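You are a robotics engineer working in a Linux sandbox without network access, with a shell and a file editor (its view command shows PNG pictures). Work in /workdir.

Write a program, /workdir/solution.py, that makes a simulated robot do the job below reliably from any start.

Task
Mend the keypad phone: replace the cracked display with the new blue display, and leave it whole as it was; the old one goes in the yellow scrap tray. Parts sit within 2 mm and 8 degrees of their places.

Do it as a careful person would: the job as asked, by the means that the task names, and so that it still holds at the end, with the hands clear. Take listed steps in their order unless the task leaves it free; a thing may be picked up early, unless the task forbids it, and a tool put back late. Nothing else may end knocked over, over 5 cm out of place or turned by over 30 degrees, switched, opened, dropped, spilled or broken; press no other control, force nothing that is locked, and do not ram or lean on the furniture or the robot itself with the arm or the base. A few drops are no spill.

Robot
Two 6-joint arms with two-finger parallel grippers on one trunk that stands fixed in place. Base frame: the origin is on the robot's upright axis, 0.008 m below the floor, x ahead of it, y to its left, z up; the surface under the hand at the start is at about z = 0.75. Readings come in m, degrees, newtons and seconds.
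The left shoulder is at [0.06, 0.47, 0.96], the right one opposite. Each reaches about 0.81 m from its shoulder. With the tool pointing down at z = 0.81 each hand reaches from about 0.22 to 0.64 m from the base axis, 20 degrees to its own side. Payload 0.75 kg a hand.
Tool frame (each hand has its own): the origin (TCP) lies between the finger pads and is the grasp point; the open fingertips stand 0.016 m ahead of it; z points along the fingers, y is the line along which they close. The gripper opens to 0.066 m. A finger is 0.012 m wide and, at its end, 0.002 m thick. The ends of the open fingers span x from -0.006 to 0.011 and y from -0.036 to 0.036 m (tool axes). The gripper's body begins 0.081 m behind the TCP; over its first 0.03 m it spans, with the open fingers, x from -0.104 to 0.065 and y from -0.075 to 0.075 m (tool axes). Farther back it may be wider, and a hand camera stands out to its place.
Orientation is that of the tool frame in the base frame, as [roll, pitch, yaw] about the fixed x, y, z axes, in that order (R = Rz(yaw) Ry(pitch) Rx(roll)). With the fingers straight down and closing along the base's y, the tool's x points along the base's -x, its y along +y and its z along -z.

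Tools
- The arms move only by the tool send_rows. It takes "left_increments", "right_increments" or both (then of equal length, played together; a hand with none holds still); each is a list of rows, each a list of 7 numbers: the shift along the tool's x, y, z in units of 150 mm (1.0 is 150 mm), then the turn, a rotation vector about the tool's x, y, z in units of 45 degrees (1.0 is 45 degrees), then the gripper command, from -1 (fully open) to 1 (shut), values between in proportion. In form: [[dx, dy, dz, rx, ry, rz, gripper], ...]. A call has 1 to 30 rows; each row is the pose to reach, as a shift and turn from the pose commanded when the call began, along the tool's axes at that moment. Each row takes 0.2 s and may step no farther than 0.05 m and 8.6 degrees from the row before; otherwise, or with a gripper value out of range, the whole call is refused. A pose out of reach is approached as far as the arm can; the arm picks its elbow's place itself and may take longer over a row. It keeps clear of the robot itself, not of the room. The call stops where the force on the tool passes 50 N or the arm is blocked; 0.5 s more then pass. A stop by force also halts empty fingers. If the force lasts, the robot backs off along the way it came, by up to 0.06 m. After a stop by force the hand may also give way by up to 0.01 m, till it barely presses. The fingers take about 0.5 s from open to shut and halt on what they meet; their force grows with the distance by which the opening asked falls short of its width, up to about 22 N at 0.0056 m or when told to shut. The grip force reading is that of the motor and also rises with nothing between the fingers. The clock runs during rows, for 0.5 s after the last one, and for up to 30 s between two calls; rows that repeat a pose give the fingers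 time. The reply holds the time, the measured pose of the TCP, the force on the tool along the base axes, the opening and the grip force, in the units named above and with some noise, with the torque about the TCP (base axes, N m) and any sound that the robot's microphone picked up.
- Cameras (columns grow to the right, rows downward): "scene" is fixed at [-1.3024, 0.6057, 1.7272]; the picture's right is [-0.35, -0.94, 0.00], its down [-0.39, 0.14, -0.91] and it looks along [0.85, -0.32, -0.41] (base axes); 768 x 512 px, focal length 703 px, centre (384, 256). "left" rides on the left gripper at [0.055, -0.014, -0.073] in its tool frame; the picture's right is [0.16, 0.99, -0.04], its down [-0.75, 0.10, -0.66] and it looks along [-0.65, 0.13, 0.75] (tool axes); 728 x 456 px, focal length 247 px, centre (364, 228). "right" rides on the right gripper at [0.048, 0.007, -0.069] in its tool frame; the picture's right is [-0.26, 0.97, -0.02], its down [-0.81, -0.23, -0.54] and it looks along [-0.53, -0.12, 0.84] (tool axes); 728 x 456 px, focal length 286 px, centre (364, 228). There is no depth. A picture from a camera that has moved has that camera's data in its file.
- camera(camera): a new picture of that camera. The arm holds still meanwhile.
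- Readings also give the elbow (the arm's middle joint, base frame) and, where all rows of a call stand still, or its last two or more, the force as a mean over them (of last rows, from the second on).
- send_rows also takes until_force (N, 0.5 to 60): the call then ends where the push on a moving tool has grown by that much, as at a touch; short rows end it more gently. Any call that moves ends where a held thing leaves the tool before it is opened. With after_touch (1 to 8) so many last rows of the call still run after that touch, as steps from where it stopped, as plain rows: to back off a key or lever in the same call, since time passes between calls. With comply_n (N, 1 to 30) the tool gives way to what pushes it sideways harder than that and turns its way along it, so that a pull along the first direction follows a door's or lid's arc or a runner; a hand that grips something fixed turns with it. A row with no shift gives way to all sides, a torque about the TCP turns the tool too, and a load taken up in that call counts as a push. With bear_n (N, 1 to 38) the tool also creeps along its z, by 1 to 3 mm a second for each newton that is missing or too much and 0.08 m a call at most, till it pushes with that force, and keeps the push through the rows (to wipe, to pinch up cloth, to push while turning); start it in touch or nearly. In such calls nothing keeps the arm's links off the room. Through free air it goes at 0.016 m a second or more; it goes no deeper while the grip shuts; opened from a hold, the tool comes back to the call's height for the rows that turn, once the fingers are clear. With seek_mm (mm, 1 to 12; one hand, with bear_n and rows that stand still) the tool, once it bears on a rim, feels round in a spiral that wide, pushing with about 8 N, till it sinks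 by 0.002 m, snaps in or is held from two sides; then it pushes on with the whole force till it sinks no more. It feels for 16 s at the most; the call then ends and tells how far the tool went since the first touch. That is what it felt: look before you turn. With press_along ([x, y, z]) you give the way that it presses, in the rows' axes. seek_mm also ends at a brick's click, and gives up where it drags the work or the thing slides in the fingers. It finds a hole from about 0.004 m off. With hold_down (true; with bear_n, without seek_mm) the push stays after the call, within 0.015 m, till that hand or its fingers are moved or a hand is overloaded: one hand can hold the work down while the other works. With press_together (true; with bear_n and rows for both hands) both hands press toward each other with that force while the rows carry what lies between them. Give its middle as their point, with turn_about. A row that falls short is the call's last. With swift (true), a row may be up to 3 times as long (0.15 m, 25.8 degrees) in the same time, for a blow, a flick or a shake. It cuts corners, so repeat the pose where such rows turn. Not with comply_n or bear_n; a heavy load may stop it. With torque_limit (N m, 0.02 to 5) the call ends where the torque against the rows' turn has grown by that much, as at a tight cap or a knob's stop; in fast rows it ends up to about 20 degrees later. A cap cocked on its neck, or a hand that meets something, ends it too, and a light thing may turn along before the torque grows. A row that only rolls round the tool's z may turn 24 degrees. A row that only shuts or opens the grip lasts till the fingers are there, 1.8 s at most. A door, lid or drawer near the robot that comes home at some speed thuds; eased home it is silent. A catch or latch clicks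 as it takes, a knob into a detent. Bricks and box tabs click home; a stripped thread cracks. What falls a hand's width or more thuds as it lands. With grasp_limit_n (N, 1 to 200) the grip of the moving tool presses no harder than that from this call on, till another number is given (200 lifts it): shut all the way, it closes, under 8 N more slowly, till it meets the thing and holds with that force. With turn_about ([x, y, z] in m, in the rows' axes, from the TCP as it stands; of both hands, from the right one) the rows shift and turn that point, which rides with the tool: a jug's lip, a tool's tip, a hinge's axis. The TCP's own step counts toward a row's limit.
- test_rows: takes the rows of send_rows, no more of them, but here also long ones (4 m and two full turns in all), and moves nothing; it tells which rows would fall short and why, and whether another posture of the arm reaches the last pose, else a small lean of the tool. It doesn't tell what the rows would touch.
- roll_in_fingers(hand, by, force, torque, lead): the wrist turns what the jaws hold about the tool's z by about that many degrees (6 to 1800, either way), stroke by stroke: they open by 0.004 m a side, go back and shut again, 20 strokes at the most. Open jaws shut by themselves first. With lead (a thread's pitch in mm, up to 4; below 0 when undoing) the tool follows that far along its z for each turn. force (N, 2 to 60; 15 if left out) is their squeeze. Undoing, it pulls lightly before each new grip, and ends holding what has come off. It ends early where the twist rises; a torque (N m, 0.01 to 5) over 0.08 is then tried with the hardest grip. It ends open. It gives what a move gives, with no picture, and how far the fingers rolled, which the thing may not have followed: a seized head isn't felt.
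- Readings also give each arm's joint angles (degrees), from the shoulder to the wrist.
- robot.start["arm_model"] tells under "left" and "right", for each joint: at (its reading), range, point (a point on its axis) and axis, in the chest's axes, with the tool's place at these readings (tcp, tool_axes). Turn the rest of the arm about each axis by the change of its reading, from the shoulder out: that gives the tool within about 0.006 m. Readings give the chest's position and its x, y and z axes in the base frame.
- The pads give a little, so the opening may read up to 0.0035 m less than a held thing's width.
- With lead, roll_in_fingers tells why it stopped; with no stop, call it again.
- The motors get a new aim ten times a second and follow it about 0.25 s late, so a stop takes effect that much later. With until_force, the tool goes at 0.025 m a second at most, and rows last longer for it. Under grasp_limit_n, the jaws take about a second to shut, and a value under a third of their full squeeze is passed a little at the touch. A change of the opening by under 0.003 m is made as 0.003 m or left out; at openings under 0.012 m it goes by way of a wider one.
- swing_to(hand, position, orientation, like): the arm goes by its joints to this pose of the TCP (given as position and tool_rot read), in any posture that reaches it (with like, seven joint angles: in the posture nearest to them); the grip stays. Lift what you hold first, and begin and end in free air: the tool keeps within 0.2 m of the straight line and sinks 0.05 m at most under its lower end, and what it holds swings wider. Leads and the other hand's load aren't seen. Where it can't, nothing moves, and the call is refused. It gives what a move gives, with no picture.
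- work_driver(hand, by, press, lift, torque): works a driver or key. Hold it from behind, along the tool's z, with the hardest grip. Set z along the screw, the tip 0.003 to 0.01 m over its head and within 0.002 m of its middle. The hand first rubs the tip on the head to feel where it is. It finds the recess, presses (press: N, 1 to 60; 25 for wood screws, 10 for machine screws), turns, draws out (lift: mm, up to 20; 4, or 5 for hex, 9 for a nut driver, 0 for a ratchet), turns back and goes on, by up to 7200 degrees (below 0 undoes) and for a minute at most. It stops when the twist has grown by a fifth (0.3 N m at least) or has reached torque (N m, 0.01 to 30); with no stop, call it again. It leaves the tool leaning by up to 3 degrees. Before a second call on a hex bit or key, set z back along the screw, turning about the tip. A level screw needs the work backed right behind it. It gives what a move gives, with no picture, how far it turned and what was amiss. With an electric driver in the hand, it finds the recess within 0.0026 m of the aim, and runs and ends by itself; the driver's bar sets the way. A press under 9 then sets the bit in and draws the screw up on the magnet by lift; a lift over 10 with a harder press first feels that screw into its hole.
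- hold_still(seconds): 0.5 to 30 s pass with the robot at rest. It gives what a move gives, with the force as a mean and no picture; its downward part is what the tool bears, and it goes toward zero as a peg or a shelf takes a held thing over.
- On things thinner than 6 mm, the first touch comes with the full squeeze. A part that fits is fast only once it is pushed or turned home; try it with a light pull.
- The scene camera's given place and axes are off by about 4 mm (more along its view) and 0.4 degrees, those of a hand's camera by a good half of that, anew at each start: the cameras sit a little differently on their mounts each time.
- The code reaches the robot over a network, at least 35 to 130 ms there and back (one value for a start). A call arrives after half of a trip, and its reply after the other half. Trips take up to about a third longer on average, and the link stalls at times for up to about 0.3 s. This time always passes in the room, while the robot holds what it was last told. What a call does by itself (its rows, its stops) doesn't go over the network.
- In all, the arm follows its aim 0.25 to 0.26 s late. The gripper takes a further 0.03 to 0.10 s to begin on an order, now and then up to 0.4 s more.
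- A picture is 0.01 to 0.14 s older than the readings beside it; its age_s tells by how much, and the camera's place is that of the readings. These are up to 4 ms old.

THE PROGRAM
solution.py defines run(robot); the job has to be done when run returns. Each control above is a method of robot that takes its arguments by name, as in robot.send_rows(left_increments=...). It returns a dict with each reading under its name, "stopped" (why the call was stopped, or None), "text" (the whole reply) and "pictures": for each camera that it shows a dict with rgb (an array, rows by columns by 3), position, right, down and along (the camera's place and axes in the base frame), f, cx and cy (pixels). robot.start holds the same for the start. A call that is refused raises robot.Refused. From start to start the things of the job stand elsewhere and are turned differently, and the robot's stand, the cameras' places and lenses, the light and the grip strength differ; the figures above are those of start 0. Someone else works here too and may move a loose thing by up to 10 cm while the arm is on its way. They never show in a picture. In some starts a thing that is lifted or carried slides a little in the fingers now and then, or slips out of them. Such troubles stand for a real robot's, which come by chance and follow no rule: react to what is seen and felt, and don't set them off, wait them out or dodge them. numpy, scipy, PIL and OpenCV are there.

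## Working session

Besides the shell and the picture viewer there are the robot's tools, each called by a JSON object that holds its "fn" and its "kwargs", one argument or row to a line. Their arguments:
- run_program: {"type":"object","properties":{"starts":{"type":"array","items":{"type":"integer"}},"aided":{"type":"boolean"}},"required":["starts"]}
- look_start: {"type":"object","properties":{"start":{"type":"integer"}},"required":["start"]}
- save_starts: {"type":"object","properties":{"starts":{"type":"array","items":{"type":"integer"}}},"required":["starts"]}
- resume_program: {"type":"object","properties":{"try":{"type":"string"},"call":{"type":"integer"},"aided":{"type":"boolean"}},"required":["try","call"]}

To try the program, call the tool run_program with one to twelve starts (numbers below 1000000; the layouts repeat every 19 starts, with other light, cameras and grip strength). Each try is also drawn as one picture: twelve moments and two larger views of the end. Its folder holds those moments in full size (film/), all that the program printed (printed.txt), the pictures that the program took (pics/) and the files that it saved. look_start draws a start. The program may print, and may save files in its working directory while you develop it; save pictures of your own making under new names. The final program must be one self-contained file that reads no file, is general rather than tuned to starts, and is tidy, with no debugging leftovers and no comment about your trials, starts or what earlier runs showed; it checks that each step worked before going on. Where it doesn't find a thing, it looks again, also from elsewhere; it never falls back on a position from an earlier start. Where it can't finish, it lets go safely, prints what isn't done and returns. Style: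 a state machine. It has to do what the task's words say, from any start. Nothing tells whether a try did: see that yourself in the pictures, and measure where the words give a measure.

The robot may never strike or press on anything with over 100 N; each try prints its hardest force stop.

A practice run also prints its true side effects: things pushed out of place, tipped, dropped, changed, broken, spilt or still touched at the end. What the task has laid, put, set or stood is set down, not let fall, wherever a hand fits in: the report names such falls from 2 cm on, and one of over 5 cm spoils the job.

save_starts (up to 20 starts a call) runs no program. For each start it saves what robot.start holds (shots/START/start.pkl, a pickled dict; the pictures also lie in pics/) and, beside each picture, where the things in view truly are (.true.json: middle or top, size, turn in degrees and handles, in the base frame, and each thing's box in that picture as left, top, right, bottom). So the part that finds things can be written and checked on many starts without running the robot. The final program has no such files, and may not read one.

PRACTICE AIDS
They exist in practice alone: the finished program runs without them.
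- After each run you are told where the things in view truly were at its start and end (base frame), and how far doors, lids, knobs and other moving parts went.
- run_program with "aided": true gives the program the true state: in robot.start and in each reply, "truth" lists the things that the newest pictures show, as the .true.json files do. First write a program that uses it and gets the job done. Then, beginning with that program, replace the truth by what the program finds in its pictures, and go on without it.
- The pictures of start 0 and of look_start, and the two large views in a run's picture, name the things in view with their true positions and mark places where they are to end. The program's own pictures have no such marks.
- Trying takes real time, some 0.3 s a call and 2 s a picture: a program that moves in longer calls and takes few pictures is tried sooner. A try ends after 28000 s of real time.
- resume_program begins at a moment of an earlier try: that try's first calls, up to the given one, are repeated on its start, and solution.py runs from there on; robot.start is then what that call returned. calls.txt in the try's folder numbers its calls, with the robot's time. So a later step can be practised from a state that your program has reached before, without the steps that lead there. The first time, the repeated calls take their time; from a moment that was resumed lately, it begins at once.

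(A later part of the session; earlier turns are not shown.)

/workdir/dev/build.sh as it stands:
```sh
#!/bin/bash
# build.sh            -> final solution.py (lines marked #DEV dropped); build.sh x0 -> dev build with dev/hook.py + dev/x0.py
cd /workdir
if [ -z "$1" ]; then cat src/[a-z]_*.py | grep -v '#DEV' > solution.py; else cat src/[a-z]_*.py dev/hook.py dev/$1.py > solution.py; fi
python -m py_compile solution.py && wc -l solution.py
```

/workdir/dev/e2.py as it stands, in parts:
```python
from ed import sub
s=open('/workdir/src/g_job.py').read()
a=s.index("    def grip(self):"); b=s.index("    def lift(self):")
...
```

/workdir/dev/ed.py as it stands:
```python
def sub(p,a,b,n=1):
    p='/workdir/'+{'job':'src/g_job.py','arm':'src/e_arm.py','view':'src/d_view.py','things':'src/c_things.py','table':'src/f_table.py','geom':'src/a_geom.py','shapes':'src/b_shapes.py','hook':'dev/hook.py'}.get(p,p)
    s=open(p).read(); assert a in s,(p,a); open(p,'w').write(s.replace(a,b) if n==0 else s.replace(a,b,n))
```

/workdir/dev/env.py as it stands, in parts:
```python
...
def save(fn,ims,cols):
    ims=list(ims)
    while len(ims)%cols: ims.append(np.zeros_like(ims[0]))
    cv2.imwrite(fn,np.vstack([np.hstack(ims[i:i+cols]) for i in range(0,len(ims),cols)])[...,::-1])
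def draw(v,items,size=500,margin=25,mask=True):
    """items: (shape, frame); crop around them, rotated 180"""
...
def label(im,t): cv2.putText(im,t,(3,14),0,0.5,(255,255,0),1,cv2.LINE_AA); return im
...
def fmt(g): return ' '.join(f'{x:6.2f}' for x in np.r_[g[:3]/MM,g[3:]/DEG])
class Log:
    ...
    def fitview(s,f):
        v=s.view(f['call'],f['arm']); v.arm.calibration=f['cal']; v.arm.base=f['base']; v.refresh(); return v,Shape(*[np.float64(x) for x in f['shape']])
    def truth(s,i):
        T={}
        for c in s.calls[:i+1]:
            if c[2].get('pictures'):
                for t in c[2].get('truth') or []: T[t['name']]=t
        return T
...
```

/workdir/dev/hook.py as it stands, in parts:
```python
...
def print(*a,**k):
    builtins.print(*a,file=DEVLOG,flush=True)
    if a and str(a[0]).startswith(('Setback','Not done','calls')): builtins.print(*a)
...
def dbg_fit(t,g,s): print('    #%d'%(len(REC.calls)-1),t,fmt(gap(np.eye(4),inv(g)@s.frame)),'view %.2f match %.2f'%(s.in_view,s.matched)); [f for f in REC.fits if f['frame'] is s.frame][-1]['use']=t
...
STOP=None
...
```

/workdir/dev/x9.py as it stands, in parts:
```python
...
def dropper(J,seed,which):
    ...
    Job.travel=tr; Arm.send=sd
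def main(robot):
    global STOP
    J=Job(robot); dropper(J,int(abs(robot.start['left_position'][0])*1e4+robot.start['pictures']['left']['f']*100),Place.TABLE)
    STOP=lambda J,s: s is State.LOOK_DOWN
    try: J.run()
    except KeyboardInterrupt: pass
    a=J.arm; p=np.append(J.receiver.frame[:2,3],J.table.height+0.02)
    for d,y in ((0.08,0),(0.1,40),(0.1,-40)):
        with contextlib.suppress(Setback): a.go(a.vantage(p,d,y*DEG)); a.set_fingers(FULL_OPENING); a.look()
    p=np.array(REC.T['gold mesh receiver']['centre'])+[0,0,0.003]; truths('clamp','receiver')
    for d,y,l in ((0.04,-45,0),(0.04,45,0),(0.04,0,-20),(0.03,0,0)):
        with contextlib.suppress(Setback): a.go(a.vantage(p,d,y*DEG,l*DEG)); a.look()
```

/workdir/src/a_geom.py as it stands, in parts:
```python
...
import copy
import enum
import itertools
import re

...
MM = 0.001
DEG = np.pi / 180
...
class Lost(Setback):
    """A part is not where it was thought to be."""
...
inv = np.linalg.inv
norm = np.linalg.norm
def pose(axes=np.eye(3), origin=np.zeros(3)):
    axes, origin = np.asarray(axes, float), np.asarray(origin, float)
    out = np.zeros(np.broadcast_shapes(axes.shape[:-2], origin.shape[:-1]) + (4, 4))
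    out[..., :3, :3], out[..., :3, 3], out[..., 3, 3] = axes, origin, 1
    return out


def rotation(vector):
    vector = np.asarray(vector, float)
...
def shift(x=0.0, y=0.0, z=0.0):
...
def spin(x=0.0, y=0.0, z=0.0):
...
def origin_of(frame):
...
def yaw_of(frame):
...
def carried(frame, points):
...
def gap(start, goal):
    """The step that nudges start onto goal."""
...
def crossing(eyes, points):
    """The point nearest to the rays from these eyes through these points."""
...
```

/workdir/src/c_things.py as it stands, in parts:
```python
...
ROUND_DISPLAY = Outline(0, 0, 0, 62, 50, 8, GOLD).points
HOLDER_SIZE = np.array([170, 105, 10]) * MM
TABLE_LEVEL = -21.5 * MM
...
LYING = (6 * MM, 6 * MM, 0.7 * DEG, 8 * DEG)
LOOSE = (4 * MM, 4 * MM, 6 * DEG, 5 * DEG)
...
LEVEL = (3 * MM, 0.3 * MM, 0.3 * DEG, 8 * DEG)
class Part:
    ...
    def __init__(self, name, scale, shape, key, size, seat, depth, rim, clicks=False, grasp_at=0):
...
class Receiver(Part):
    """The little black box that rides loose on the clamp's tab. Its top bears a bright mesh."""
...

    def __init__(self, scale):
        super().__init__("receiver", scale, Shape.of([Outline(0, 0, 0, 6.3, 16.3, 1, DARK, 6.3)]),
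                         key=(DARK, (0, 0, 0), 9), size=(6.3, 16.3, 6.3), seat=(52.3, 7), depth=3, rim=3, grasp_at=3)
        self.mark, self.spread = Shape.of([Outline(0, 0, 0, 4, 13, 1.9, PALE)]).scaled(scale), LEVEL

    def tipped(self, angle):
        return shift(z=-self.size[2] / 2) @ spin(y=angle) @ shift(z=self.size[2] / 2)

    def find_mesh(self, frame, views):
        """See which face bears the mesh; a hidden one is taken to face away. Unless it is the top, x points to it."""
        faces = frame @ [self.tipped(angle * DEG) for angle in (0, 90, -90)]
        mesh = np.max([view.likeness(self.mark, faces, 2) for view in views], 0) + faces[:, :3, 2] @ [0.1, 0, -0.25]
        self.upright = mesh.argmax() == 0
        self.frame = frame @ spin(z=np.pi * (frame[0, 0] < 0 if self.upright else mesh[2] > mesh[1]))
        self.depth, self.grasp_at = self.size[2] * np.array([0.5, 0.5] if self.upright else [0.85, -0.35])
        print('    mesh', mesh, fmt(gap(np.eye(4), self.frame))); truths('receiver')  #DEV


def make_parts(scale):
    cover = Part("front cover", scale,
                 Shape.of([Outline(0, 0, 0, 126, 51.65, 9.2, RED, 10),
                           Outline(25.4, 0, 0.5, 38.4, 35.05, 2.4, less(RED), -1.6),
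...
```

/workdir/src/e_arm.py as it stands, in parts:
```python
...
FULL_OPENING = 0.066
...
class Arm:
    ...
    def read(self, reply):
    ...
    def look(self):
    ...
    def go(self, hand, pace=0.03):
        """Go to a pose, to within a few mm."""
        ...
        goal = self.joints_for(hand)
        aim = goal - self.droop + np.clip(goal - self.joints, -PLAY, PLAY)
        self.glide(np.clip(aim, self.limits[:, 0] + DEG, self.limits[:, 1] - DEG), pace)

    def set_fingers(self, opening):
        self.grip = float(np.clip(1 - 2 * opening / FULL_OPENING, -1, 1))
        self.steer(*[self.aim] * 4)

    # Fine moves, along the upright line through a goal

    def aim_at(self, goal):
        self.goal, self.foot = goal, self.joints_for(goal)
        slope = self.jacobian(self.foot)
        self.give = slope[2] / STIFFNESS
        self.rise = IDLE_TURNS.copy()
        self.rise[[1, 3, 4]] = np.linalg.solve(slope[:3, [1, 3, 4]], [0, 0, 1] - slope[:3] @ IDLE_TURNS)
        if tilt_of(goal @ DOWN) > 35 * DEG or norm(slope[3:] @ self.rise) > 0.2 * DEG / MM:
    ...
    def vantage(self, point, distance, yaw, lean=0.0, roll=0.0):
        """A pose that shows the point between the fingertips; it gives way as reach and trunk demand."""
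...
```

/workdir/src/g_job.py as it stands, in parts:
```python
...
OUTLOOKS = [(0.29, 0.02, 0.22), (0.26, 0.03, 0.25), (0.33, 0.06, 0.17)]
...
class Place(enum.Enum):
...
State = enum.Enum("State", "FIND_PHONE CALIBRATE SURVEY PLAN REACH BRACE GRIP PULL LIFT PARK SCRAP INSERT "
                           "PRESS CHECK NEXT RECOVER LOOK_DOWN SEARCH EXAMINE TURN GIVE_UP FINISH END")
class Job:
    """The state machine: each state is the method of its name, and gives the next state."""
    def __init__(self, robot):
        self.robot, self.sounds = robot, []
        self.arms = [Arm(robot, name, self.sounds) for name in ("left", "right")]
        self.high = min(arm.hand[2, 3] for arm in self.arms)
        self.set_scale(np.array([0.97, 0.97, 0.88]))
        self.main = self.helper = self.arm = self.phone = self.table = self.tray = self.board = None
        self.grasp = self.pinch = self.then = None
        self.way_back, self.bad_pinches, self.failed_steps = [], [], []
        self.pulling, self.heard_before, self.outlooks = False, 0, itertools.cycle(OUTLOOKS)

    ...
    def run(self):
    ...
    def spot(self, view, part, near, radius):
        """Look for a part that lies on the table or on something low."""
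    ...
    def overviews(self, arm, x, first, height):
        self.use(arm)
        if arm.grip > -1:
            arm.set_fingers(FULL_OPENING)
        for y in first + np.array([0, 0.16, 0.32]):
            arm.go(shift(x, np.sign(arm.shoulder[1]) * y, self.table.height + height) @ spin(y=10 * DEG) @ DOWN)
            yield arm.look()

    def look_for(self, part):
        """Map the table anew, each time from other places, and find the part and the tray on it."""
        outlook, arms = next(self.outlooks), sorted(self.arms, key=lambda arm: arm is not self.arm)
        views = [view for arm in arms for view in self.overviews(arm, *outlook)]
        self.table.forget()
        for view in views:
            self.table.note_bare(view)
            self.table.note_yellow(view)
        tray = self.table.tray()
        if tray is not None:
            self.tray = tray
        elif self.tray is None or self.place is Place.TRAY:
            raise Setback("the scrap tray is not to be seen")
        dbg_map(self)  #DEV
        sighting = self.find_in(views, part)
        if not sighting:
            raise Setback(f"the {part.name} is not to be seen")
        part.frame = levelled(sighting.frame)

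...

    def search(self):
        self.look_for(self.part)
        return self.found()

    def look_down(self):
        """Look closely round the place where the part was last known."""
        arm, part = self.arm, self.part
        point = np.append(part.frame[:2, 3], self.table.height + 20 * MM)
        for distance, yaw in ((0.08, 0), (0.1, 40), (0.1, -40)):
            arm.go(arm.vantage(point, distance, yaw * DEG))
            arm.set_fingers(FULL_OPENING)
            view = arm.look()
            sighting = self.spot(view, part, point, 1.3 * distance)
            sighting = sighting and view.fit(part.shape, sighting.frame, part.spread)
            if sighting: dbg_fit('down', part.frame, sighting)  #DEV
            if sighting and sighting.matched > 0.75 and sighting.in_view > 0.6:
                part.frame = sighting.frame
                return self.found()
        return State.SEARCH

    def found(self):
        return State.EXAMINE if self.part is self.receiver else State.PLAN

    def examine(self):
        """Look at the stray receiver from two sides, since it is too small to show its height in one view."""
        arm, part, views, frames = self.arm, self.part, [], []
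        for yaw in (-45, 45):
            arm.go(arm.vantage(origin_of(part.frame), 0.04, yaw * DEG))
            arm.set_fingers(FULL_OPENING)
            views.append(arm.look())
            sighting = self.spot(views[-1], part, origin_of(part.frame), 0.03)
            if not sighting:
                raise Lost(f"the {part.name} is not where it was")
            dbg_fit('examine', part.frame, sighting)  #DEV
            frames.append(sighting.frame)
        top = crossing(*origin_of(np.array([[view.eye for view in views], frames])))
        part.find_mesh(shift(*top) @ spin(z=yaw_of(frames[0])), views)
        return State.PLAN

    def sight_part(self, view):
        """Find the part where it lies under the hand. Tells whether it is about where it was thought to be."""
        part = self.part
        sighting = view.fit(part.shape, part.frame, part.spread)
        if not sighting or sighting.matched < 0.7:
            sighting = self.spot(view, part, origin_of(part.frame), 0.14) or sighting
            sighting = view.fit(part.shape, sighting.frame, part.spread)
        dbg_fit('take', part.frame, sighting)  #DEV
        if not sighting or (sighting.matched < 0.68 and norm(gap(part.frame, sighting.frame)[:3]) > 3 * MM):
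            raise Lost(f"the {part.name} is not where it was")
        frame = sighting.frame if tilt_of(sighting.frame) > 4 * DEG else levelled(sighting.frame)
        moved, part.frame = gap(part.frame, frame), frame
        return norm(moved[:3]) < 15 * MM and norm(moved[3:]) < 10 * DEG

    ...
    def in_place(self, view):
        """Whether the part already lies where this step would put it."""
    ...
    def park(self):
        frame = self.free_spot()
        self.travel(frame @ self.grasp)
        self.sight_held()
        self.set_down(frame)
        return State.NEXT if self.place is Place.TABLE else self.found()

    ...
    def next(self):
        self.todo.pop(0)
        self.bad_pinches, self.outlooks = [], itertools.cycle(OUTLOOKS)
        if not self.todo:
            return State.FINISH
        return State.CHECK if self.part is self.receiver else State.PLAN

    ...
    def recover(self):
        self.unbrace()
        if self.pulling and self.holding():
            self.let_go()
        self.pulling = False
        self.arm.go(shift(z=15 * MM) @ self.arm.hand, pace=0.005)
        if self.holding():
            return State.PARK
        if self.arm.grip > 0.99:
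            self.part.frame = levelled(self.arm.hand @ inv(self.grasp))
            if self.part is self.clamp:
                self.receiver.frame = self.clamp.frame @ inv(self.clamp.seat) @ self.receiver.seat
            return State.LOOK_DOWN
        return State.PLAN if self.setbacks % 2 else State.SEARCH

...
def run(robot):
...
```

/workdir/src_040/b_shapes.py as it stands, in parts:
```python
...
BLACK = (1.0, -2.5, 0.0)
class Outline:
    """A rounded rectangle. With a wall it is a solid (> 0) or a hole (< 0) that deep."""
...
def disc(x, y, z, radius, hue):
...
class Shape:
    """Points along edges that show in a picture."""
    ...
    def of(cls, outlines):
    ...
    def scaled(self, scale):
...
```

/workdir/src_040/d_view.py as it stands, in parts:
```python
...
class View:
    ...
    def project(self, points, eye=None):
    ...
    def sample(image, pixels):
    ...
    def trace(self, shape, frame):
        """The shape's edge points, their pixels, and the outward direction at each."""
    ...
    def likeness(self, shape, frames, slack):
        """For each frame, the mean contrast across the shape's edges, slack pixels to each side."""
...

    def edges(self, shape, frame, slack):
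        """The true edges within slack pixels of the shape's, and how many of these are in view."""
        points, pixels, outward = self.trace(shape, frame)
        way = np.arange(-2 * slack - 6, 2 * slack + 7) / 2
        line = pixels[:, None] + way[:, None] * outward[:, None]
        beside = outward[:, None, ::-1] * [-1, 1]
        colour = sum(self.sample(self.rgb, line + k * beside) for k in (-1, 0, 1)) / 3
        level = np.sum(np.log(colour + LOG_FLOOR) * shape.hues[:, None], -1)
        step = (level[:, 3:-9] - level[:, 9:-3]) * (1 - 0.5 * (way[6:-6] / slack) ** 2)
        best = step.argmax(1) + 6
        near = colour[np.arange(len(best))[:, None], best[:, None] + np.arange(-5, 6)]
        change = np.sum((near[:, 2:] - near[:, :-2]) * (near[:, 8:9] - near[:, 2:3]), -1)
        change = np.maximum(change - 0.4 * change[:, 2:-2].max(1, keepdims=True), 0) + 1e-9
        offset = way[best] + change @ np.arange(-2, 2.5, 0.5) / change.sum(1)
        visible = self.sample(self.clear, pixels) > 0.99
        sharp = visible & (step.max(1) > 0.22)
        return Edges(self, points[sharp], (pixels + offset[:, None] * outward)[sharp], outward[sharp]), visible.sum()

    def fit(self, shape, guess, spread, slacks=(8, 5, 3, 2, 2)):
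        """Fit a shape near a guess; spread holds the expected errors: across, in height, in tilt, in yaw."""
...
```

```bash
cd /workdir/dev && cat > _e.py <<'E'
from ed import sub
sub('view','''    def edges(self, shape, frame, slack):''','''    def blots(self, ring, core, frames):
        """For each frame, up to 1: how much blacker and less green the core's points are than the ring round them."""
        log = cv2.blur(self.log, (3, 3))
        black, grey = -log.max(-1) - 1.5 * np.ptp(log, axis=-1), np.minimum(log[..., 0] - log[..., 1], 0.1)
        levels, pixels = np.dstack([black / 0.3, grey / 0.12]), self.trace(ring, frames)[1]
        least = self.sample(levels, self.project(carried(frames, core))).min(-2, keepdims=True)
        contrast = np.clip(least - self.sample(levels, pixels), -0.5, 1).mean(-1)
        return np.where(self.sample(self.clear, pixels) > 0.5, contrast, 0.2).mean(-1)

    def edges(self, shape, frame, slack):''')
s=open('/workdir/src/c_things.py').read(); a=s.index('    def __init__(self, scale):'); b=s.index('    def find_mesh')
s=s[:a]+'''    def __init__(self, scale):
        super().__init__("receiver", scale, Shape.of([Outline(0, 0, 0, 6.6, 16.3, 1, BLACK, 6.6)]),
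                         key=(BLACK, (0, 0, 0), 9), size=(6.6, 16.3, 6.6), seat=(52.3, 7), depth=3, rim=3, grasp_at=3)
        self.mark, self.spread = Shape.of([Outline(0, 0, 0, 4, 13, 1.9, MESH)]).scaled(scale), LEVEL
        self.ring = Shape.of([Outline(0, 0, 0, 10.6, 20.3, 2, BLACK, 6.6)]).scaled(scale)
        self.core = np.array([(x, y, z) for x, z in ((-2, 0), (2, 0), (0, -4)) for y in range(-6, 7, 3)]) * scale * MM

    def tipped(self, angle):
        return shift(z=-self.size[2] / 2) @ spin(y=angle) @ shift(z=self.size[2] / 2)

    def find_among(self, points, views):
        """The pose, at one of these points, that looks most like the box in all the views; None if none does."""
        frames = pose(origin=points)
        scores = sum(view.blots(ROUND_RECEIVER, np.zeros((1, 3)), frames) for view in views)
        turns = pose(rotation(np.arange(0, 180, 10)[:, None] * [0, 0, DEG]))
        frames = (frames[np.argsort(-scores)[:2000], None] @ turns).reshape(-1, 4, 4)
        scores = np.mean([view.blots(self.ring, self.core, frames) for view in views], axis=0)
        print('    blot %.2f' % scores.max(), fmt(gap(np.eye(4), frames[scores.argmax()])), scores.argmax() // 18, 'next %.2f' % scores[norm(origin_of(frames) - origin_of(frames[scores.argmax()]), axis=1) > 0.02].max(initial=0))  #DEV
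        return frames[scores.argmax()] if scores.max() > 0.4 else None

'''+s[b:]
open('/workdir/src/c_things.py','w').write(s)
sub('things','HOLDER_SIZE =','ROUND_RECEIVER = Shape.of([disc(0, 0, -3, 11, BLACK)])[::4]\nHOLDER_SIZE =')
sub('shapes','PALE =','MESH = (1.8, 0.0, -0.8)\nPALE =')
s=open('/workdir/src/g_job.py').read(); a=s.index('    def found(self):'); b=s.index('    def sight_part')
s=s[:a]+'''    def examine(self):
        """Find the stray receiver. It is so small that it takes views from several sides."""
        part, reach = self.part, 0.12 + 0.01 * self.setbacks
        point = np.append(part.frame[:2, 3], self.table.height + part.size[2])
        grid = np.mgrid[-reach:reach:2 * MM, -reach:reach:2 * MM, :26 * MM:4 * MM].reshape(3, -1).T
        frame = part.find_among(point + grid, list(self.views_round(point, 0.6 * reach, (-50, 0, 50))))
        if frame is None:
            raise Lost(f"the {part.name} is not to be seen")
        views = list(self.views_round(origin_of(frame), 0.035, (45, -45)))
        frames = [view.fit(part.shape, frame, LYING, (5, 4, 3, 2, 2)).frame for view in views]
        for view, f in zip(views, frames): dbg_fit('examine', frame, view.fit(part.shape, frame, LYING, (5, 4, 3, 2, 2)))  #DEV
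        top = crossing(*origin_of(np.array([[view.eye for view in views], frames])))
        part.find_mesh(shift(*top) @ spin(z=yaw_of(sum(frames))), views)
        return State.PLAN

'''+s[b:]
a=s.index('    def search(self):'); b=s.index('    def examine')
s=s[:a]+'''    def search(self):
        self.look_for(self.part)
        return State.PLAN

    def views_round(self, point, distance, yaws):
        for yaw in yaws:
            self.arm.go(self.arm.vantage(point, distance, yaw * DEG))
            self.arm.open_wide()
            yield self.arm.look()

    def look_down(self):
        """Look closely round the place where the part was last known."""
        part = self.part
        if part is self.receiver:
            return State.EXAMINE
        point = np.append(part.frame[:2, 3], self.table.height + 20 * MM)
        for view in self.views_round(point, 0.09, (0, 40, -40)):
            sighting = self.spot(view, part, point, 0.13)
            sighting = sighting and view.fit(part.shape, sighting.frame, LOOSE)
            if sighting: dbg_fit('down', part.frame, sighting)  #DEV
            if sighting and sighting.matched > 0.75 and sighting.in_view > 0.6:
                part.frame = sighting.frame
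                return State.PLAN
        return State.SEARCH

'''+s[b:]
open('/workdir/src/g_job.py','w').write(s)
sub('job','''        if arm.grip > -1:
            arm.set_fingers(FULL_OPENING)
''','''        arm.open_wide()
''')
sub('job','arm.set_fingers(FULL_OPENING)','arm.open_wide()')
sub('arm','''    # Fine moves, along''','''    def open_wide(self):
        if self.grip > -1:
            self.set_fingers(FULL_OPENING)

    # Fine moves, along''')
sub('job','''        if not sighting or sighting.matched < 0.7:
''','''        if part is not self.receiver and not (sighting and sighting.matched > 0.7):
''')
sub('job','''        return State.NEXT if self.place is Place.TABLE else self.found()''','''        if not self.part.upright:
            return State.EXAMINE
        return State.NEXT if self.place is Place.TABLE else State.PLAN''')
sub('job','''        return State.PLAN if self.setbacks % 2 else State.SEARCH''','''        if self.part is self.receiver:
            return State.EXAMINE
        return State.PLAN if self.setbacks % 2 else State.SEARCH''')
sub('job','self.pulling, self.heard_before, self.outlooks = False, 0, itertools.cycle(OUTLOOKS)','self.pulling, self.heard_before, self.searches = False, 0, 0')
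sub('job','self.bad_pinches, self.outlooks = [], itertools.cycle(OUTLOOKS)','self.bad_pinches, self.searches = [], 0')
sub('job','''        outlook, arms = next(self.outlooks), sorted(self.arms, key=lambda arm: arm is not self.arm)
''','''        outlook, self.searches = OUTLOOKS[self.searches % len(OUTLOOKS)], self.searches + 1
        arms = sorted(self.arms, key=lambda arm: arm is not self.arm)
''')
E
python _e.py; cd ..; cat > dev/t58.py <<'E'
exec(open('/workdir/dev/env.py').read())
truths=lambda *a:None; ims=[]
for s in range(134,142):
    L=Log('041_start%d'%s); S=L.d['snaps']; j=S[max(S)]['job']; p=Receiver(j['scale']); T=L.truth(10**5); t=T['gold mesh receiver']; b=T['keypad phone body']
    c=carried(j['phone']@inv(shift(*b['centre'][:2],b['foot_top_z'][1])@spin(z=(b['yaw']+90)*DEG)),np.array([t['centre'][:2]+t['foot_top_z'][1:]]))[0]
    print(s,c/MM,t['yaw']+90,t['tilt'],'on table z %.1f'%((j['table'][1]+p.size[2])/MM))
    point=np.append(S[max(S)]['parts'][5]['frame'][:2,3],j['table'][1]+p.size[2]); reach=0.12; t0=time.time()
    f=p.find_among(point+np.mgrid[-reach:reach:2 * MM, -reach:reach:2 * MM, :26 * MM:4 * MM].reshape(3, -1).T,[L.view(i) for i in L.cams[-7:-4]])
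    if f is None: continue
    views=[L.view(i) for i in L.cams[-4:-2]]; ss=[v.fit(p.shape,f,LYING,(5,4,3,2,2)) for v in views]; frames=[x.frame for x in ss]
    top = crossing(*origin_of(np.array([[view.eye for view in views], frames])))
    p.find_mesh(shift(*top) @ spin(z=yaw_of(sum(frames))), views); print('   ',[x.matched for x in ss],p.upright,round(time.time()-t0,1))
    ims+=[draw(v,[(p.shape,p.frame)],220,10) for v in views]
save('/workdir/tmp/m0.png',ims,6)
E
python -W ignore dev/t58.py | sed 's/np.float64//g'
```

```text
134 [426.685 238.387 751.194] 1.0 0 on table z 750.9
    blot 0.37 523.41 184.65 750.93   0.00   0.00   0.00 1007 next 0.35
135 [ 407.765 -100.518  682.798] 36.0 90 on table z 682.1
    blot 0.68 408.81 -101.42 682.09   0.00   0.00  40.00 1 next 0.42
    mesh [0.06  0.304 0.019] 409.40 -100.75 683.02   0.00   0.00  35.92
    [(0.95), (1.0)] False 1.7
136 [ 515.304 -155.935  689.962] 37.0 180 on table z 690.3
    blot 0.60 516.46 -155.75 690.35   0.00   0.00  30.00 0 next 0.43
    mesh [-0.246  0.263  0.023] 515.72 -154.49 691.76   0.00   0.00  36.35
    [(1.0), (1.0)] False 1.7
137 [442.447 253.264 763.868] -81.0 146 on table z 756.3
    blot 0.49 441.58 253.40 760.29   0.00   0.00  90.00 13 next 0.40
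    mesh [-0.262  0.362  0.061] 442.20 253.56 759.70   0.00   0.00 100.98
    [(0.55), (0.7)] False 1.7
138 [ 367.879 -113.776  782.98 ] -1.0 0 on table z 763.3
    blot 0.38 476.07 -107.80 775.35   0.00   0.00   0.00 1249 next 0.34
139 [323.741 256.722 665.542] 194.0 90 on table z 664.9
    blot 0.52 324.82 257.35 664.92   0.00   0.00  10.00 10 next 0.34
    mesh [-0.012  0.162 -0.25 ] 326.08 256.94 667.35   0.00   0.00  14.00
    [(0.65), (0.7)] False 1.8
140 [428.282 -82.162 720.697] 227.0 180 on table z 706.0
    blot 0.49 454.09 -63.73 725.99   0.00   0.00   0.00 208 next 0.44
    mesh [-0.06   0.444 -0.025] 453.86 -68.16 732.62   0.00   0.00   1.89
    [(0.7), (0.8)] False 1.8
141 [307.265 -37.229 720.074] -76.0 180 on table z 721.4
    blot 0.74 306.47 -36.49 721.39   0.00   0.00 100.00 9 next 0.44
    mesh [-0.076  0.011  0.119] 307.71 -37.23 722.00   0.00   0.00 -75.66
    [(0.85), (0.95)] False 1.8
```

```bash
cd /workdir/dev && cat > _e.py <<'E'
from ed import sub
s=open('/workdir/src/d_view.py').read(); a=s.index('    def blots'); b=s.index('    def edges')
s=s[:a]+'''    @functools.cached_property
    def blackness(self):
        """Two measures of black against green for each pixel. Gold counts as black."""
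        log = cv2.blur(self.log, (3, 3))
        red, green, blue = np.moveaxis(log, -1, 0)
        black = -log.max(-1) - 1.5 * np.ptp(log, axis=-1)
        gold = cv2.dilate(np.uint8((green - blue > 0.3) & (red - green > 0.1)), np.ones((2, 2)))
        return np.dstack([np.where(gold, np.percentile(black, 90), black) / 0.3, np.minimum(red - green, 0.1) / 0.12])

    def blots(self, ring, core, frames):
        """For each frame, up to 1: how much blacker all the core's points are than the ring round them."""
        pixels = self.trace(ring, frames)[1]
        least = self.sample(self.blackness, self.project(carried(frames, core))).min(-2, keepdims=True)
        contrast = np.clip(least - self.sample(self.blackness, pixels), -0.5, 1).mean(-1)
        return np.where(self.sample(self.clear, pixels) > 0.5, contrast, 0.2).mean(-1)

'''+s[b:]
open('/workdir/src/d_view.py','w').write(s)
sub('geom','import enum\n','import enum\nimport functools\n')
s=open('/workdir/src/c_things.py').read(); a=s.index('    def find_among'); b=s.index('    def find_mesh')
s=s[:a]+'''    def likeness(self, frames, views):
        return np.mean([view.blots(self.ring, self.core, frames) for view in views], axis=0)

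    def candidates(self, points, views):
        """Poses at these points, well apart, in the order of how much they look like the box."""
        frames = pose(origin=points)
        scores = sum(view.blots(ROUND_RECEIVER, np.zeros((1, 3)), frames) for view in views)
        turns = pose(rotation(np.arange(0, 180, 10)[:, None] * [0, 0, DEG]))
        frames = (frames[np.argsort(-scores)[:2000], None] @ turns).reshape(-1, 4, 4)
        frames = frames[np.argsort(-self.likeness(frames, views))]
        while len(frames):
            print('    blot %.2f' % self.likeness(frames[0], views), fmt(gap(np.eye(4), frames[0])))  #DEV
            yield frames[0]
            frames = frames[norm(origin_of(frames) - origin_of(frames[0]), axis=1) > 20 * MM]

    def locate(self, guess, views):
        """The box's pose; its height comes from where the lines of sight cross."""
        frames = [view.fit(self.shape, guess, LYING, (5, 4, 3, 2, 2)).frame for view in views]
        top = crossing(*origin_of(np.array([[view.eye for view in views], frames])))
        return shift(*top) @ spin(z=yaw_of(sum(frames)))

'''+s[b:]
open('/workdir/src/c_things.py','w').write(s)
s=open('/workdir/src/g_job.py').read(); a=s.index('        frame = part.find_among'); b=s.index('    def sight_part')
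s=s[:a]+'''        views = list(self.views_round(point, 0.6 * reach, (-50, 0, 50)))
        for guess in itertools.islice(part.candidates(point + grid, views), 4):
            views = list(self.views_round(origin_of(guess), 0.035, (45, -45)))
            frame = part.locate(guess, views)
            for view in views: dbg_fit('examine', frame, view.fit(part.shape, frame, np.array(LEVEL) / 100))  #DEV
            print('    close %.2f' % part.likeness(frame, views), 'above table %.1f' % ((frame[2, 3] - point[2]) / MM))  #DEV
            if part.likeness(frame, views) > 0.5 - 0.02 * self.setbacks:
                if frame[2, 3] < point[2] + 3.5 * MM:
                    frame[2, 3] = point[2]
                part.find_mesh(frame, views)
                return State.PLAN
        raise Lost(f"the {part.name} is not to be seen")

'''+s[b:]
open('/workdir/src/g_job.py','w').write(s)
E
python _e.py; cd ..; cat > dev/t58.py <<'E'
exec(open('/workdir/dev/env.py').read())
truths=lambda *a:None; ims=[]
for s in range(134,142):
    L=Log('041_start%d'%s); S=L.d['snaps']; j=S[max(S)]['job']; p=Receiver(j['scale']); T=L.truth(10**5); t=T['gold mesh receiver']; b=T['keypad phone body']
    c=carried(j['phone']@inv(shift(*b['centre'][:2],b['foot_top_z'][1])@spin(z=(b['yaw']+90)*DEG)),np.array([t['centre'][:2]+t['foot_top_z'][1:]]))[0]
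    print(s,c/MM,t['yaw']+90,t['tilt'],'on table z %.1f'%((j['table'][1]+p.size[2])/MM))
    point=np.append(S[max(S)]['parts'][5]['frame'][:2,3],j['table'][1]+p.size[2]); reach=0.12; t0=time.time()
    views=[L.view(i) for i in L.cams[-4:-2]]
    for f in itertools.islice(p.candidates(point+np.mgrid[-reach:reach:2 * MM, -reach:reach:2 * MM, :26 * MM:4 * MM].reshape(3, -1).T,[L.view(i) for i in L.cams[-7:-4]]),3):
        print('       close %.2f'%p.likeness(p.locate(f,views),views))
E
python -W ignore dev/t58.py | sed 's/np.float64//g' | awk '/blot/{printf "%s",$0;next}1'
```

```text
134 [426.685 238.387 751.194] 1.0 0 on table z 750.9
    blot 0.62 427.41 238.65 750.93   0.00   0.00   0.00       close 0.66
    blot 0.50 439.41 226.65 770.93   0.00   0.00   0.00       close 0.29
    blot 0.48 449.41 276.65 750.93   0.00   0.00 170.00       close 0.24
135 [ 407.765 -100.518  682.798] 36.0 90 on table z 682.1
    blot 0.78 394.81 -163.42 698.09   0.00   0.00   0.00       close 0.27
    blot 0.68 408.81 -101.42 682.09   0.00   0.00  40.00       close 0.90
    blot 0.56 380.81 -17.42 698.09   0.00   0.00 170.00       close 0.20
136 [ 515.304 -155.935  689.962] 37.0 180 on table z 690.3
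    blot 0.64 434.46 -79.75 710.35   0.00   0.00 170.00       close 0.25
    blot 0.60 516.46 -155.75 690.35   0.00   0.00  30.00       close 0.90
    blot 0.54 436.46 -71.75 690.35   0.00   0.00 170.00       close -0.07
137 [442.447 253.264 763.868] -81.0 146 on table z 756.3
    blot 0.49 441.58 253.40 760.29   0.00   0.00  90.00       close 0.54
    blot 0.40 529.58 281.40 772.29   0.00   0.00  10.00       close 0.14
    blot 0.35 543.58 285.40 756.29   0.00   0.00  10.00       close 0.11
138 [ 367.879 -113.776  782.98 ] -1.0 0 on table z 763.3
    blot 0.38 476.07 -107.80 775.35   0.00   0.00   0.00       close 0.36
    blot 0.34 462.07 -115.80 787.35   0.00   0.00   0.00       close 0.30
    blot 0.29 378.07 -183.80 767.35   0.00   0.00  90.00       close 0.21
139 [323.741 256.722 665.542] 194.0 90 on table z 664.9
    blot 0.52 336.82 229.35 668.92   0.00   0.00  30.00       close 0.50
    blot 0.46 408.82 237.35 680.92   0.00   0.00 170.00       close 0.17
    blot 0.46 330.82 309.35 664.92   0.00   0.00   0.00       close 0.44
140 [428.282 -82.162 720.697] 227.0 180 on table z 706.0
    blot 0.49 454.09 -63.73 725.99   0.00   0.00   0.00       close 0.01
    blot 0.44 430.09 -83.73 717.99   0.00   0.00  50.00       close 0.73
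    blot 0.39 462.09 -81.73 717.99   0.00   0.00  10.00       close 0.30
141 [307.265 -37.229 720.074] -76.0 180 on table z 721.4
    blot 0.74 306.47 -36.49 721.39   0.00   0.00 100.00       close 0.72
    blot 0.44 334.47 -56.49 737.39   0.00   0.00   0.00       close -0.30
    blot 0.36 396.47 -48.49 737.39   0.00   0.00   0.00       close 0.22
```

```bash
cd /workdir && cat > dev/t53.py <<'E'
exec(open('/workdir/dev/env.py').read())
R=[];I=[]
for r in sorted(glob.glob('/workdir/runs/040*/log.pkl')+glob.glob('/workdir/runs/03[579]*/log.pkl')):
    L=Log(r.split('/')[-2]); S=L.d['snaps']; sc=S[max(S)]['job']['scale']; p=Receiver(sc)
    for f in L.fits:
        j=S[max([k for k in S if k<f['call']] or [min(S)])]['job']
        if f.get('use')=='check' and j['todo'][0][0][1]==2:
            v,_=L.fitview(f); g=f['guess']@inv(make_parts(sc)[2].seat)@p.seat; row=[]
            for sl in ((8,5,3,2,2),(5,4,3,2,2),(4,3,2,2)):
                s=v.fit(p.mark,g,LEVEL,sl); row+=[s.matched,norm(gap(g,s.frame)[:3])/MM]
            R.append(row); I.append(label(draw(v,[(p.mark,g),(p.mark,v.fit(p.mark,g,LEVEL).frame)],300,15),r[14:26]))
R=np.array(R); print(len(R)); print(np.sort(R[:,::2],0)[:6].T); print(np.sort(R[:,1::2],0)[-6:].T)
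save('/workdir/tmp/m0.png',[I[i] for i in np.argsort(R[:,0])[:4]],4)
E
python dev/t53.py
```

```text
33
[[0.667 0.722 0.778 0.944 1.    1.   ]
 [0.667 0.667 0.722 0.944 1.    1.   ]
 [0.667 0.667 0.722 0.944 1.    1.   ]]
[[1.157 1.222 1.501 1.6   2.006 3.085]
 [1.156 1.222 1.501 1.557 2.003 3.076]
 [1.157 1.222 1.501 1.532 2.006 3.089]]
```

View /workdir/tmp/m0.png

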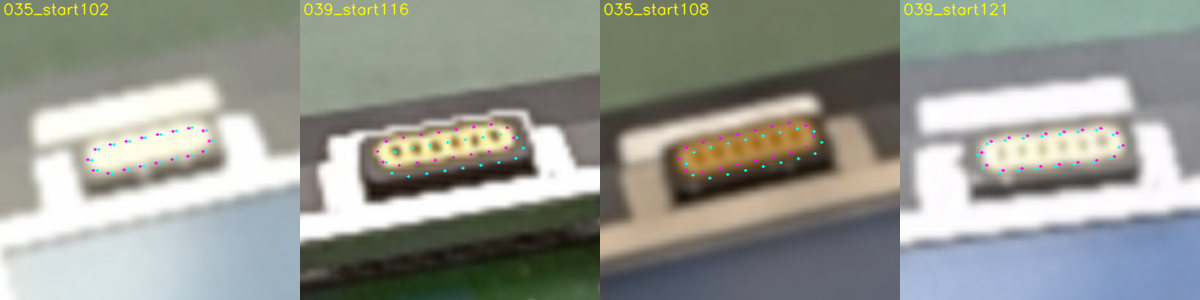

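```bash
cd /workdir/dev && cat > _e.py <<'E'
from ed import sub
sub('job','''                part.find_mesh(frame, views)
                return State.PLAN''','''                part.find_mesh(frame, views)
                return State.NEXT if self.in_place(views[0]) else State.PLAN''')
s=open('x9.py').read(); s=s[:s.index('def main')]+'''def main(robot):
    global STOP
    seed=int(abs(robot.start['left_position'][0])*1e4+robot.start['pictures']['left']['f']*100)
    J=Job(robot); dropper(J,seed,Place.TABLE if seed%2 else Place.PHONE); J.run()
'''
open('x10.py','w').write(s)
E
python _e.py; cd ..; dev/build.sh x10
```

```text
1714 solution.py
```

{"fn": "run_program", "kwargs": {
  "starts": [135,136,137,140,141],
  "aided": true
}}

```text
start 135: the program ran to its end; ended at 1191 s after 1535 calls; force stops 0; side effects: none; picture: runs/042_start135/film.png
truly, at the start (base frame, m): new blue display middle [0.382, -0.184, 0.69], turned 92.0 degrees; white keypad middle [0.357, -0.025, 0.697], turned -97.0 degrees; keypad phone body middle [0.386, -0.028, 0.689], turned -97.0 degrees; steel display clamp middle [0.409, -0.031, 0.696], turned -97.0 degrees; red front cover middle [0.386, -0.028, 0.698], turned -97.0 degrees; cracked display middle [0.406, -0.031, 0.695], turned -97.0 degrees; scrap top [0.423, 0.126, 0.679], turned -87.0 degrees; spare part board middle [0.386, -0.181, 0.681], turned -92.0 degrees; yellow scrap tray middle [0.423, 0.126, 0.686], turned -87.0 degrees; yellow screen adapter middle [0.413, 0.35, 0.691], turned -108.0 degrees; leaflet middle [0.632, -0.02, 0.795], turned -102.0 degrees; blue processor board middle [0.492, 0.325, 0.689], turned -108.0 degrees; brass thumb nut middle [0.338, 0.374, 0.689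], turned -108.0 degrees; fixture parts board middle [0.423, 0.382, 0.681], turned -108.0 degrees; red power adapter middle [0.433, 0.412, 0.691], turned -108.0 degrees; green radio board middle [0.511, 0.387, 0.689], turned -108.0 degrees
truly, at the end (base frame, m): new blue display middle [0.407, -0.03, 0.695], turned -97.0 degrees; white keypad middle [0.358, -0.024, 0.697], turned -97.0 degrees; keypad phone body middle [0.386, -0.028, 0.689], turned -97.0 degrees; steel display clamp middle [0.409, -0.031, 0.696], turned -97.0 degrees; red front cover middle [0.386, -0.028, 0.698], turned -97.0 degrees; cracked display middle [0.425, 0.125, 0.681], turned -84.0 degrees; scrap top [0.424, 0.125, 0.679], turned -87.0 degrees; yellow screen adapter middle [0.413, 0.35, 0.691], turned -108.0 degrees; fixture parts board middle [0.423, 0.382, 0.681], turned -108.0 degrees; blue processor board middle [0.492, 0.325, 0.689], turned -108.0 degrees; green radio board middle [0.511, 0.387, 0.689], turned -108.0 degrees; spare part board middle [0.386, -0.181, 0.681], turned -92.0 degrees; board test fixture middle [0.457, 0.537, 0.7], turned -95.0 degrees; yellow scrap tray middle [0.424, 0.125, 0.686], turned -87.0 degrees; black nest plate middle [0.344, 0.703, 0.689], turned -88.0 degrees; amber pin plate middle [0.425, 0.705, 0.69], turned -88.0 degrees
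Setback: dropped
Setback: the receiver is not in its seat
Setback: the receiver is not to be seen
Setback: the receiver is not to be seen
Setback: the receiver is not to be seen
Setback: the receiver is not to be seen
calls 1536 pictures 116 real s 907

start 136: the program ran to its end; ended at 667 s after 844 calls; force stops 0; side effects: none; picture: runs/042_start136/film.png
truly, at the start (base frame, m): new blue display middle [0.397, -0.268, 0.699], turned -62.0 degrees; white keypad middle [0.409, -0.084, 0.705], turned -96.0 degrees; keypad phone body middle [0.437, -0.087, 0.698], turned -96.0 degrees; steel display clamp middle [0.46, -0.09, 0.704], turned -96.0 degrees; red front cover middle [0.437, -0.087, 0.705], turned -96.0 degrees; cracked display middle [0.457, -0.09, 0.703], turned -96.0 degrees; scrap top [0.494, 0.075, 0.689], turned -98.0 degrees; spare part board middle [0.397, -0.265, 0.691], turned -85.0 degrees; yellow scrap tray middle [0.494, 0.075, 0.695], turned -98.0 degrees; yellow screen adapter middle [0.446, 0.274, 0.7], turned -103.0 degrees; brass thumb nut middle [0.379, 0.289, 0.698], turned -103.0 degrees; blue processor board middle [0.518, 0.258, 0.698], turned -103.0 degrees; fixture parts board middle [0.454, 0.308, 0.691], turned -103.0 degrees; red power adapter middle [0.461, 0.34, 0.7], turned -103.0 degrees; brass thumb nut middle [0.393, 0.355, 0.698], turned -103.0 degrees; green radio board middle [0.532, 0.324, 0.698], turned -103.0 degrees
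truly, at the end (base frame, m): new blue display middle [0.397, -0.268, 0.699], turned -62.0 degrees; white keypad middle [0.318, -0.107, 0.689], turned -90.0 degrees; keypad phone body middle [0.437, -0.087, 0.698], turned -96.0 degrees; steel display clamp middle [0.479, -0.166, 0.687], turned -90.0 degrees; red front cover middle [0.33, -0.178, 0.688], turned -90.0 degrees; cracked display middle [0.457, -0.09, 0.703], turned -96.0 degrees; scrap top [0.494, 0.075, 0.689], turned -98.0 degrees; brass thumb nut middle [0.379, 0.289, 0.698], turned -103.0 degrees; brass thumb nut middle [0.393, 0.355, 0.698], turned -103.0 degrees; yellow screen adapter middle [0.446, 0.274, 0.7], turned -103.0 degrees; spare part board middle [0.397, -0.265, 0.691], turned -85.0 degrees; red power adapter middle [0.461, 0.34, 0.7], turned -103.0 degrees; fixture parts board middle [0.454, 0.308, 0.691], turned -103.0 degrees; blue processor board middle [0.518, 0.258, 0.698], turned -103.0 degrees; green radio board middle [0.532, 0.324, 0.698], turned -103.0 degrees; board test fixture middle [0.522, 0.456, 0.708], turned -96.0 degrees
Setback: dropped
Setback: the fingers don't get down beside the display clamp
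Setback: the fingers don't get down beside the display clamp
Setback: the fingers don't get down beside the display clamp
Setback: the fingers don't get down beside the display clamp
Setback: the fingers don't get down beside the display clamp
Setback: the fingers don't get down beside the display clamp
Setback: the fingers don't get down beside the display clamp
Setback: the fingers don't get down beside the display clamp
Not done: display clamp on the table; cracked display in the scrap tray; new display in the phone; display clamp in the phone; receiver in the phone; keypad in the phone; front cover in the phone
calls 845 pictures 75 real s 503

start 137: the program ran to its end; ended at 652 s after 792 calls; force stops 0; side effects: none; picture: runs/042_start137/film.png
truly, at the start (base frame, m): new blue display middle [0.508, 0.267, 0.766], turned -78.0 degrees; white keypad middle [0.441, 0.093, 0.773], turned -87.0 degrees; keypad phone body middle [0.471, 0.094, 0.765], turned -87.0 degrees; steel display clamp middle [0.495, 0.095, 0.773], turned -87.0 degrees; red front cover middle [0.471, 0.094, 0.774], turned -87.0 degrees; cracked display middle [0.493, 0.095, 0.771], turned -87.0 degrees; scrap top [0.439, -0.102, 0.755], turned -63.0 degrees; spare part board middle [0.51, 0.268, 0.757], turned -60.0 degrees; yellow screen adapter middle [0.454, 0.479, 0.768], turned -88.0 degrees; brass thumb nut middle [0.374, 0.477, 0.766], turned -88.0 degrees; yellow scrap tray middle [0.439, -0.102, 0.762], turned -63.0 degrees; blue processor board middle [0.538, 0.482, 0.766], turned -88.0 degrees; fixture parts board middle [0.453, 0.516, 0.757], turned -88.0 degrees; red power adapter middle [0.452, 0.551, 0.768], turned -88.0 degrees; brass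 thumb nut middle [0.371, 0.548, 0.766], turned -88.0 degrees; leaflet middle [0.7, 0.171, 0.877], turned -85.0 degrees
truly, at the end (base frame, m): new blue display middle [0.508, 0.267, 0.766], turned -78.0 degrees; gold mesh receiver middle [0.447, 0.247, 0.754], turned -90.0 degrees; white keypad middle [0.346, 0.121, 0.755], turned -91.0 degrees; keypad phone body middle [0.471, 0.094, 0.765], turned -87.0 degrees; steel display clamp middle [0.421, 0.248, 0.753], turned -91.0 degrees; red front cover middle [0.395, 0.201, 0.755], turned -90.0 degrees; cracked display middle [0.493, 0.095, 0.771], turned -87.0 degrees; scrap top [0.439, -0.102, 0.755], turned -63.0 degrees; spare part board middle [0.51, 0.268, 0.757], turned -60.0 degrees; fixture parts board middle [0.453, 0.516, 0.757], turned -88.0 degrees; blue processor board middle [0.538, 0.482, 0.766], turned -88.0 degrees; green radio board middle [0.536, 0.554, 0.766], turned -88.0 degrees; yellow scrap tray middle [0.439, -0.102, 0.762], turned -63.0 degrees
Setback: dropped
Setback: the fingers don't get down beside the display clamp
Setback: the display clamp is not where it was
Setback: the display clamp is not where it was
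Setback: the fingers don't get down beside the display clamp
Setback: the fingers don't get down beside the display clamp
Setback: the display clamp is not where it was
Setback: the display clamp is not where it was
Setback: the fingers don't get down beside the display clamp
Not done: display clamp on the table; cracked display in the scrap tray; new display in the phone; display clamp in the phone; receiver in the phone; keypad in the phone; front cover in the phone
calls 793 pictures 95 real s 531

start 140: the program ran to its end; ended at 859 s after 1118 calls; force stops 0; side effects: none; picture: runs/042_start140/film.png
truly, at the start (base frame, m): new blue display middle [0.404, -0.278, 0.714], turned 137.0 degrees; white keypad middle [0.444, -0.082, 0.72], turned -89.0 degrees; keypad phone body middle [0.472, -0.082, 0.713], turned -89.0 degrees; steel display clamp middle [0.495, -0.081, 0.719], turned -89.0 degrees; red front cover middle [0.472, -0.082, 0.72], turned -89.0 degrees; cracked display middle [0.492, -0.081, 0.718], turned -89.0 degrees; scrap top [0.488, 0.056, 0.703], turned -100.0 degrees; spare part board middle [0.408, -0.282, 0.705], turned -55.0 degrees; yellow scrap tray middle [0.488, 0.056, 0.71], turned -100.0 degrees; brass thumb nut middle [0.387, 0.255, 0.714], turned -88.0 degrees; yellow screen adapter middle [0.461, 0.257, 0.715], turned -88.0 degrees; brass thumb nut middle [0.384, 0.332, 0.714], turned -88.0 degrees; fixture parts board middle [0.46, 0.296, 0.706], turned -88.0 degrees; blue processor board middle [0.539, 0.259, 0.714], turned -88.0 degrees; red power adapter middle [0.459, 0.334, 0.715], turned -88.0 degrees; green radio board middle [0.536, 0.336, 0.714], turned -88.0 degrees
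truly, at the end (base frame, m): new blue display middle [0.493, -0.081, 0.718], turned -89.0 degrees; white keypad middle [0.445, -0.082, 0.72], turned -89.0 degrees; keypad phone body middle [0.472, -0.082, 0.713], turned -89.0 degrees; steel display clamp middle [0.495, -0.081, 0.719], turned -89.0 degrees; red front cover middle [0.472, -0.082, 0.72], turned -89.0 degrees; cracked display middle [0.489, 0.055, 0.706], turned -101.0 degrees; scrap top [0.488, 0.056, 0.703], turned -100.0 degrees; brass thumb nut middle [0.384, 0.332, 0.714], turned -88.0 degrees; brass thumb nut middle [0.387, 0.255, 0.714], turned -88.0 degrees; red power adapter middle [0.459, 0.334, 0.715], turned -88.0 degrees; spare part board middle [0.408, -0.282, 0.705], turned -55.0 degrees; yellow screen adapter middle [0.461, 0.257, 0.715], turned -88.0 degrees; fixture parts board middle [0.46, 0.296, 0.706], turned -88.0 degrees; board test fixture middle [0.478, 0.485, 0.724], turned -98.0 degrees; green radio board middle [0.536, 0.336, 0.714], turned -88.0 degrees; blue processor board middle [0.539, 0.259, 0.714], turned -88.0 degrees
Setback: dropped
calls 1119 pictures 63 real s 647

start 141: the program ran to its end; ended at 1079 s after 1436 calls; force stops 0; side effects: none; picture: runs/042_start141/film.png
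truly, at the start (base frame, m): new blue display middle [0.455, -0.248, 0.731], turned 53.0 degrees; white keypad middle [0.379, -0.068, 0.74], turned -93.0 degrees; keypad phone body middle [0.41, -0.07, 0.732], turned -93.0 degrees; steel display clamp middle [0.435, -0.071, 0.74], turned -93.0 degrees; red front cover middle [0.41, -0.07, 0.741], turned -93.0 degrees; cracked display middle [0.432, -0.071, 0.738], turned -93.0 degrees; scrap top [0.436, 0.105, 0.72], turned -108.0 degrees; spare part board middle [0.457, -0.246, 0.722], turned -133.0 degrees; yellow scrap tray middle [0.436, 0.105, 0.727], turned -108.0 degrees; brass thumb nut middle [0.347, 0.355, 0.731], turned -72.0 degrees; yellow screen adapter middle [0.42, 0.379, 0.733], turned -72.0 degrees; leaflet middle [0.735, -0.018, 0.863], turned -94.0 degrees; brass thumb nut middle [0.323, 0.427, 0.731], turned -72.0 degrees; fixture parts board middle [0.407, 0.416, 0.722], turned -72.0 degrees; blue processor board middle [0.496, 0.404, 0.732], turned -72.0 degrees
truly, at the end (base frame, m): new blue display middle [0.433, -0.071, 0.738], turned -93.0 degrees; gold mesh receiver middle [0.461, -0.073, 0.741], turned 87.0 degrees; white keypad middle [0.282, -0.089, 0.721], turned -90.0 degrees; keypad phone body middle [0.41, -0.07, 0.732], turned -93.0 degrees; steel display clamp middle [0.435, -0.071, 0.74], turned -93.0 degrees; red front cover middle [0.341, -0.174, 0.72], turned -91.0 degrees; cracked display middle [0.436, 0.103, 0.723], turned -108.0 degrees; scrap top [0.436, 0.105, 0.72], turned -108.0 degrees; red power adapter middle [0.396, 0.451, 0.733], turned -72.0 degrees; fixture parts board middle [0.407, 0.416, 0.722], turned -72.0 degrees; blue processor board middle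 [0.496, 0.404, 0.732], turned -72.0 degrees; green radio board middle [0.472, 0.476, 0.732], turned -72.0 degrees; spare part board middle [0.457, -0.246, 0.722], turned -132.0 degrees; yellow scrap tray middle [0.436, 0.105, 0.727], turned -108.0 degrees; board test fixture middle [0.422, 0.601, 0.743], turned -77.0 degrees
Setback: dropped
Setback: the receiver is not in its seat
Setback: the receiver is not where it was
Setback: the receiver is not in its seat
Setback: the receiver is not to be seen
Setback: the receiver is not to be seen
Setback: the receiver is not to be seen
Setback: the receiver is not where it was
Setback: the receiver is not to be seen
Setback: the receiver is not to be seen
Not done: receiver in the phone; keypad in the phone; front cover in the phone
calls 1437 pictures 136 real s 817
```

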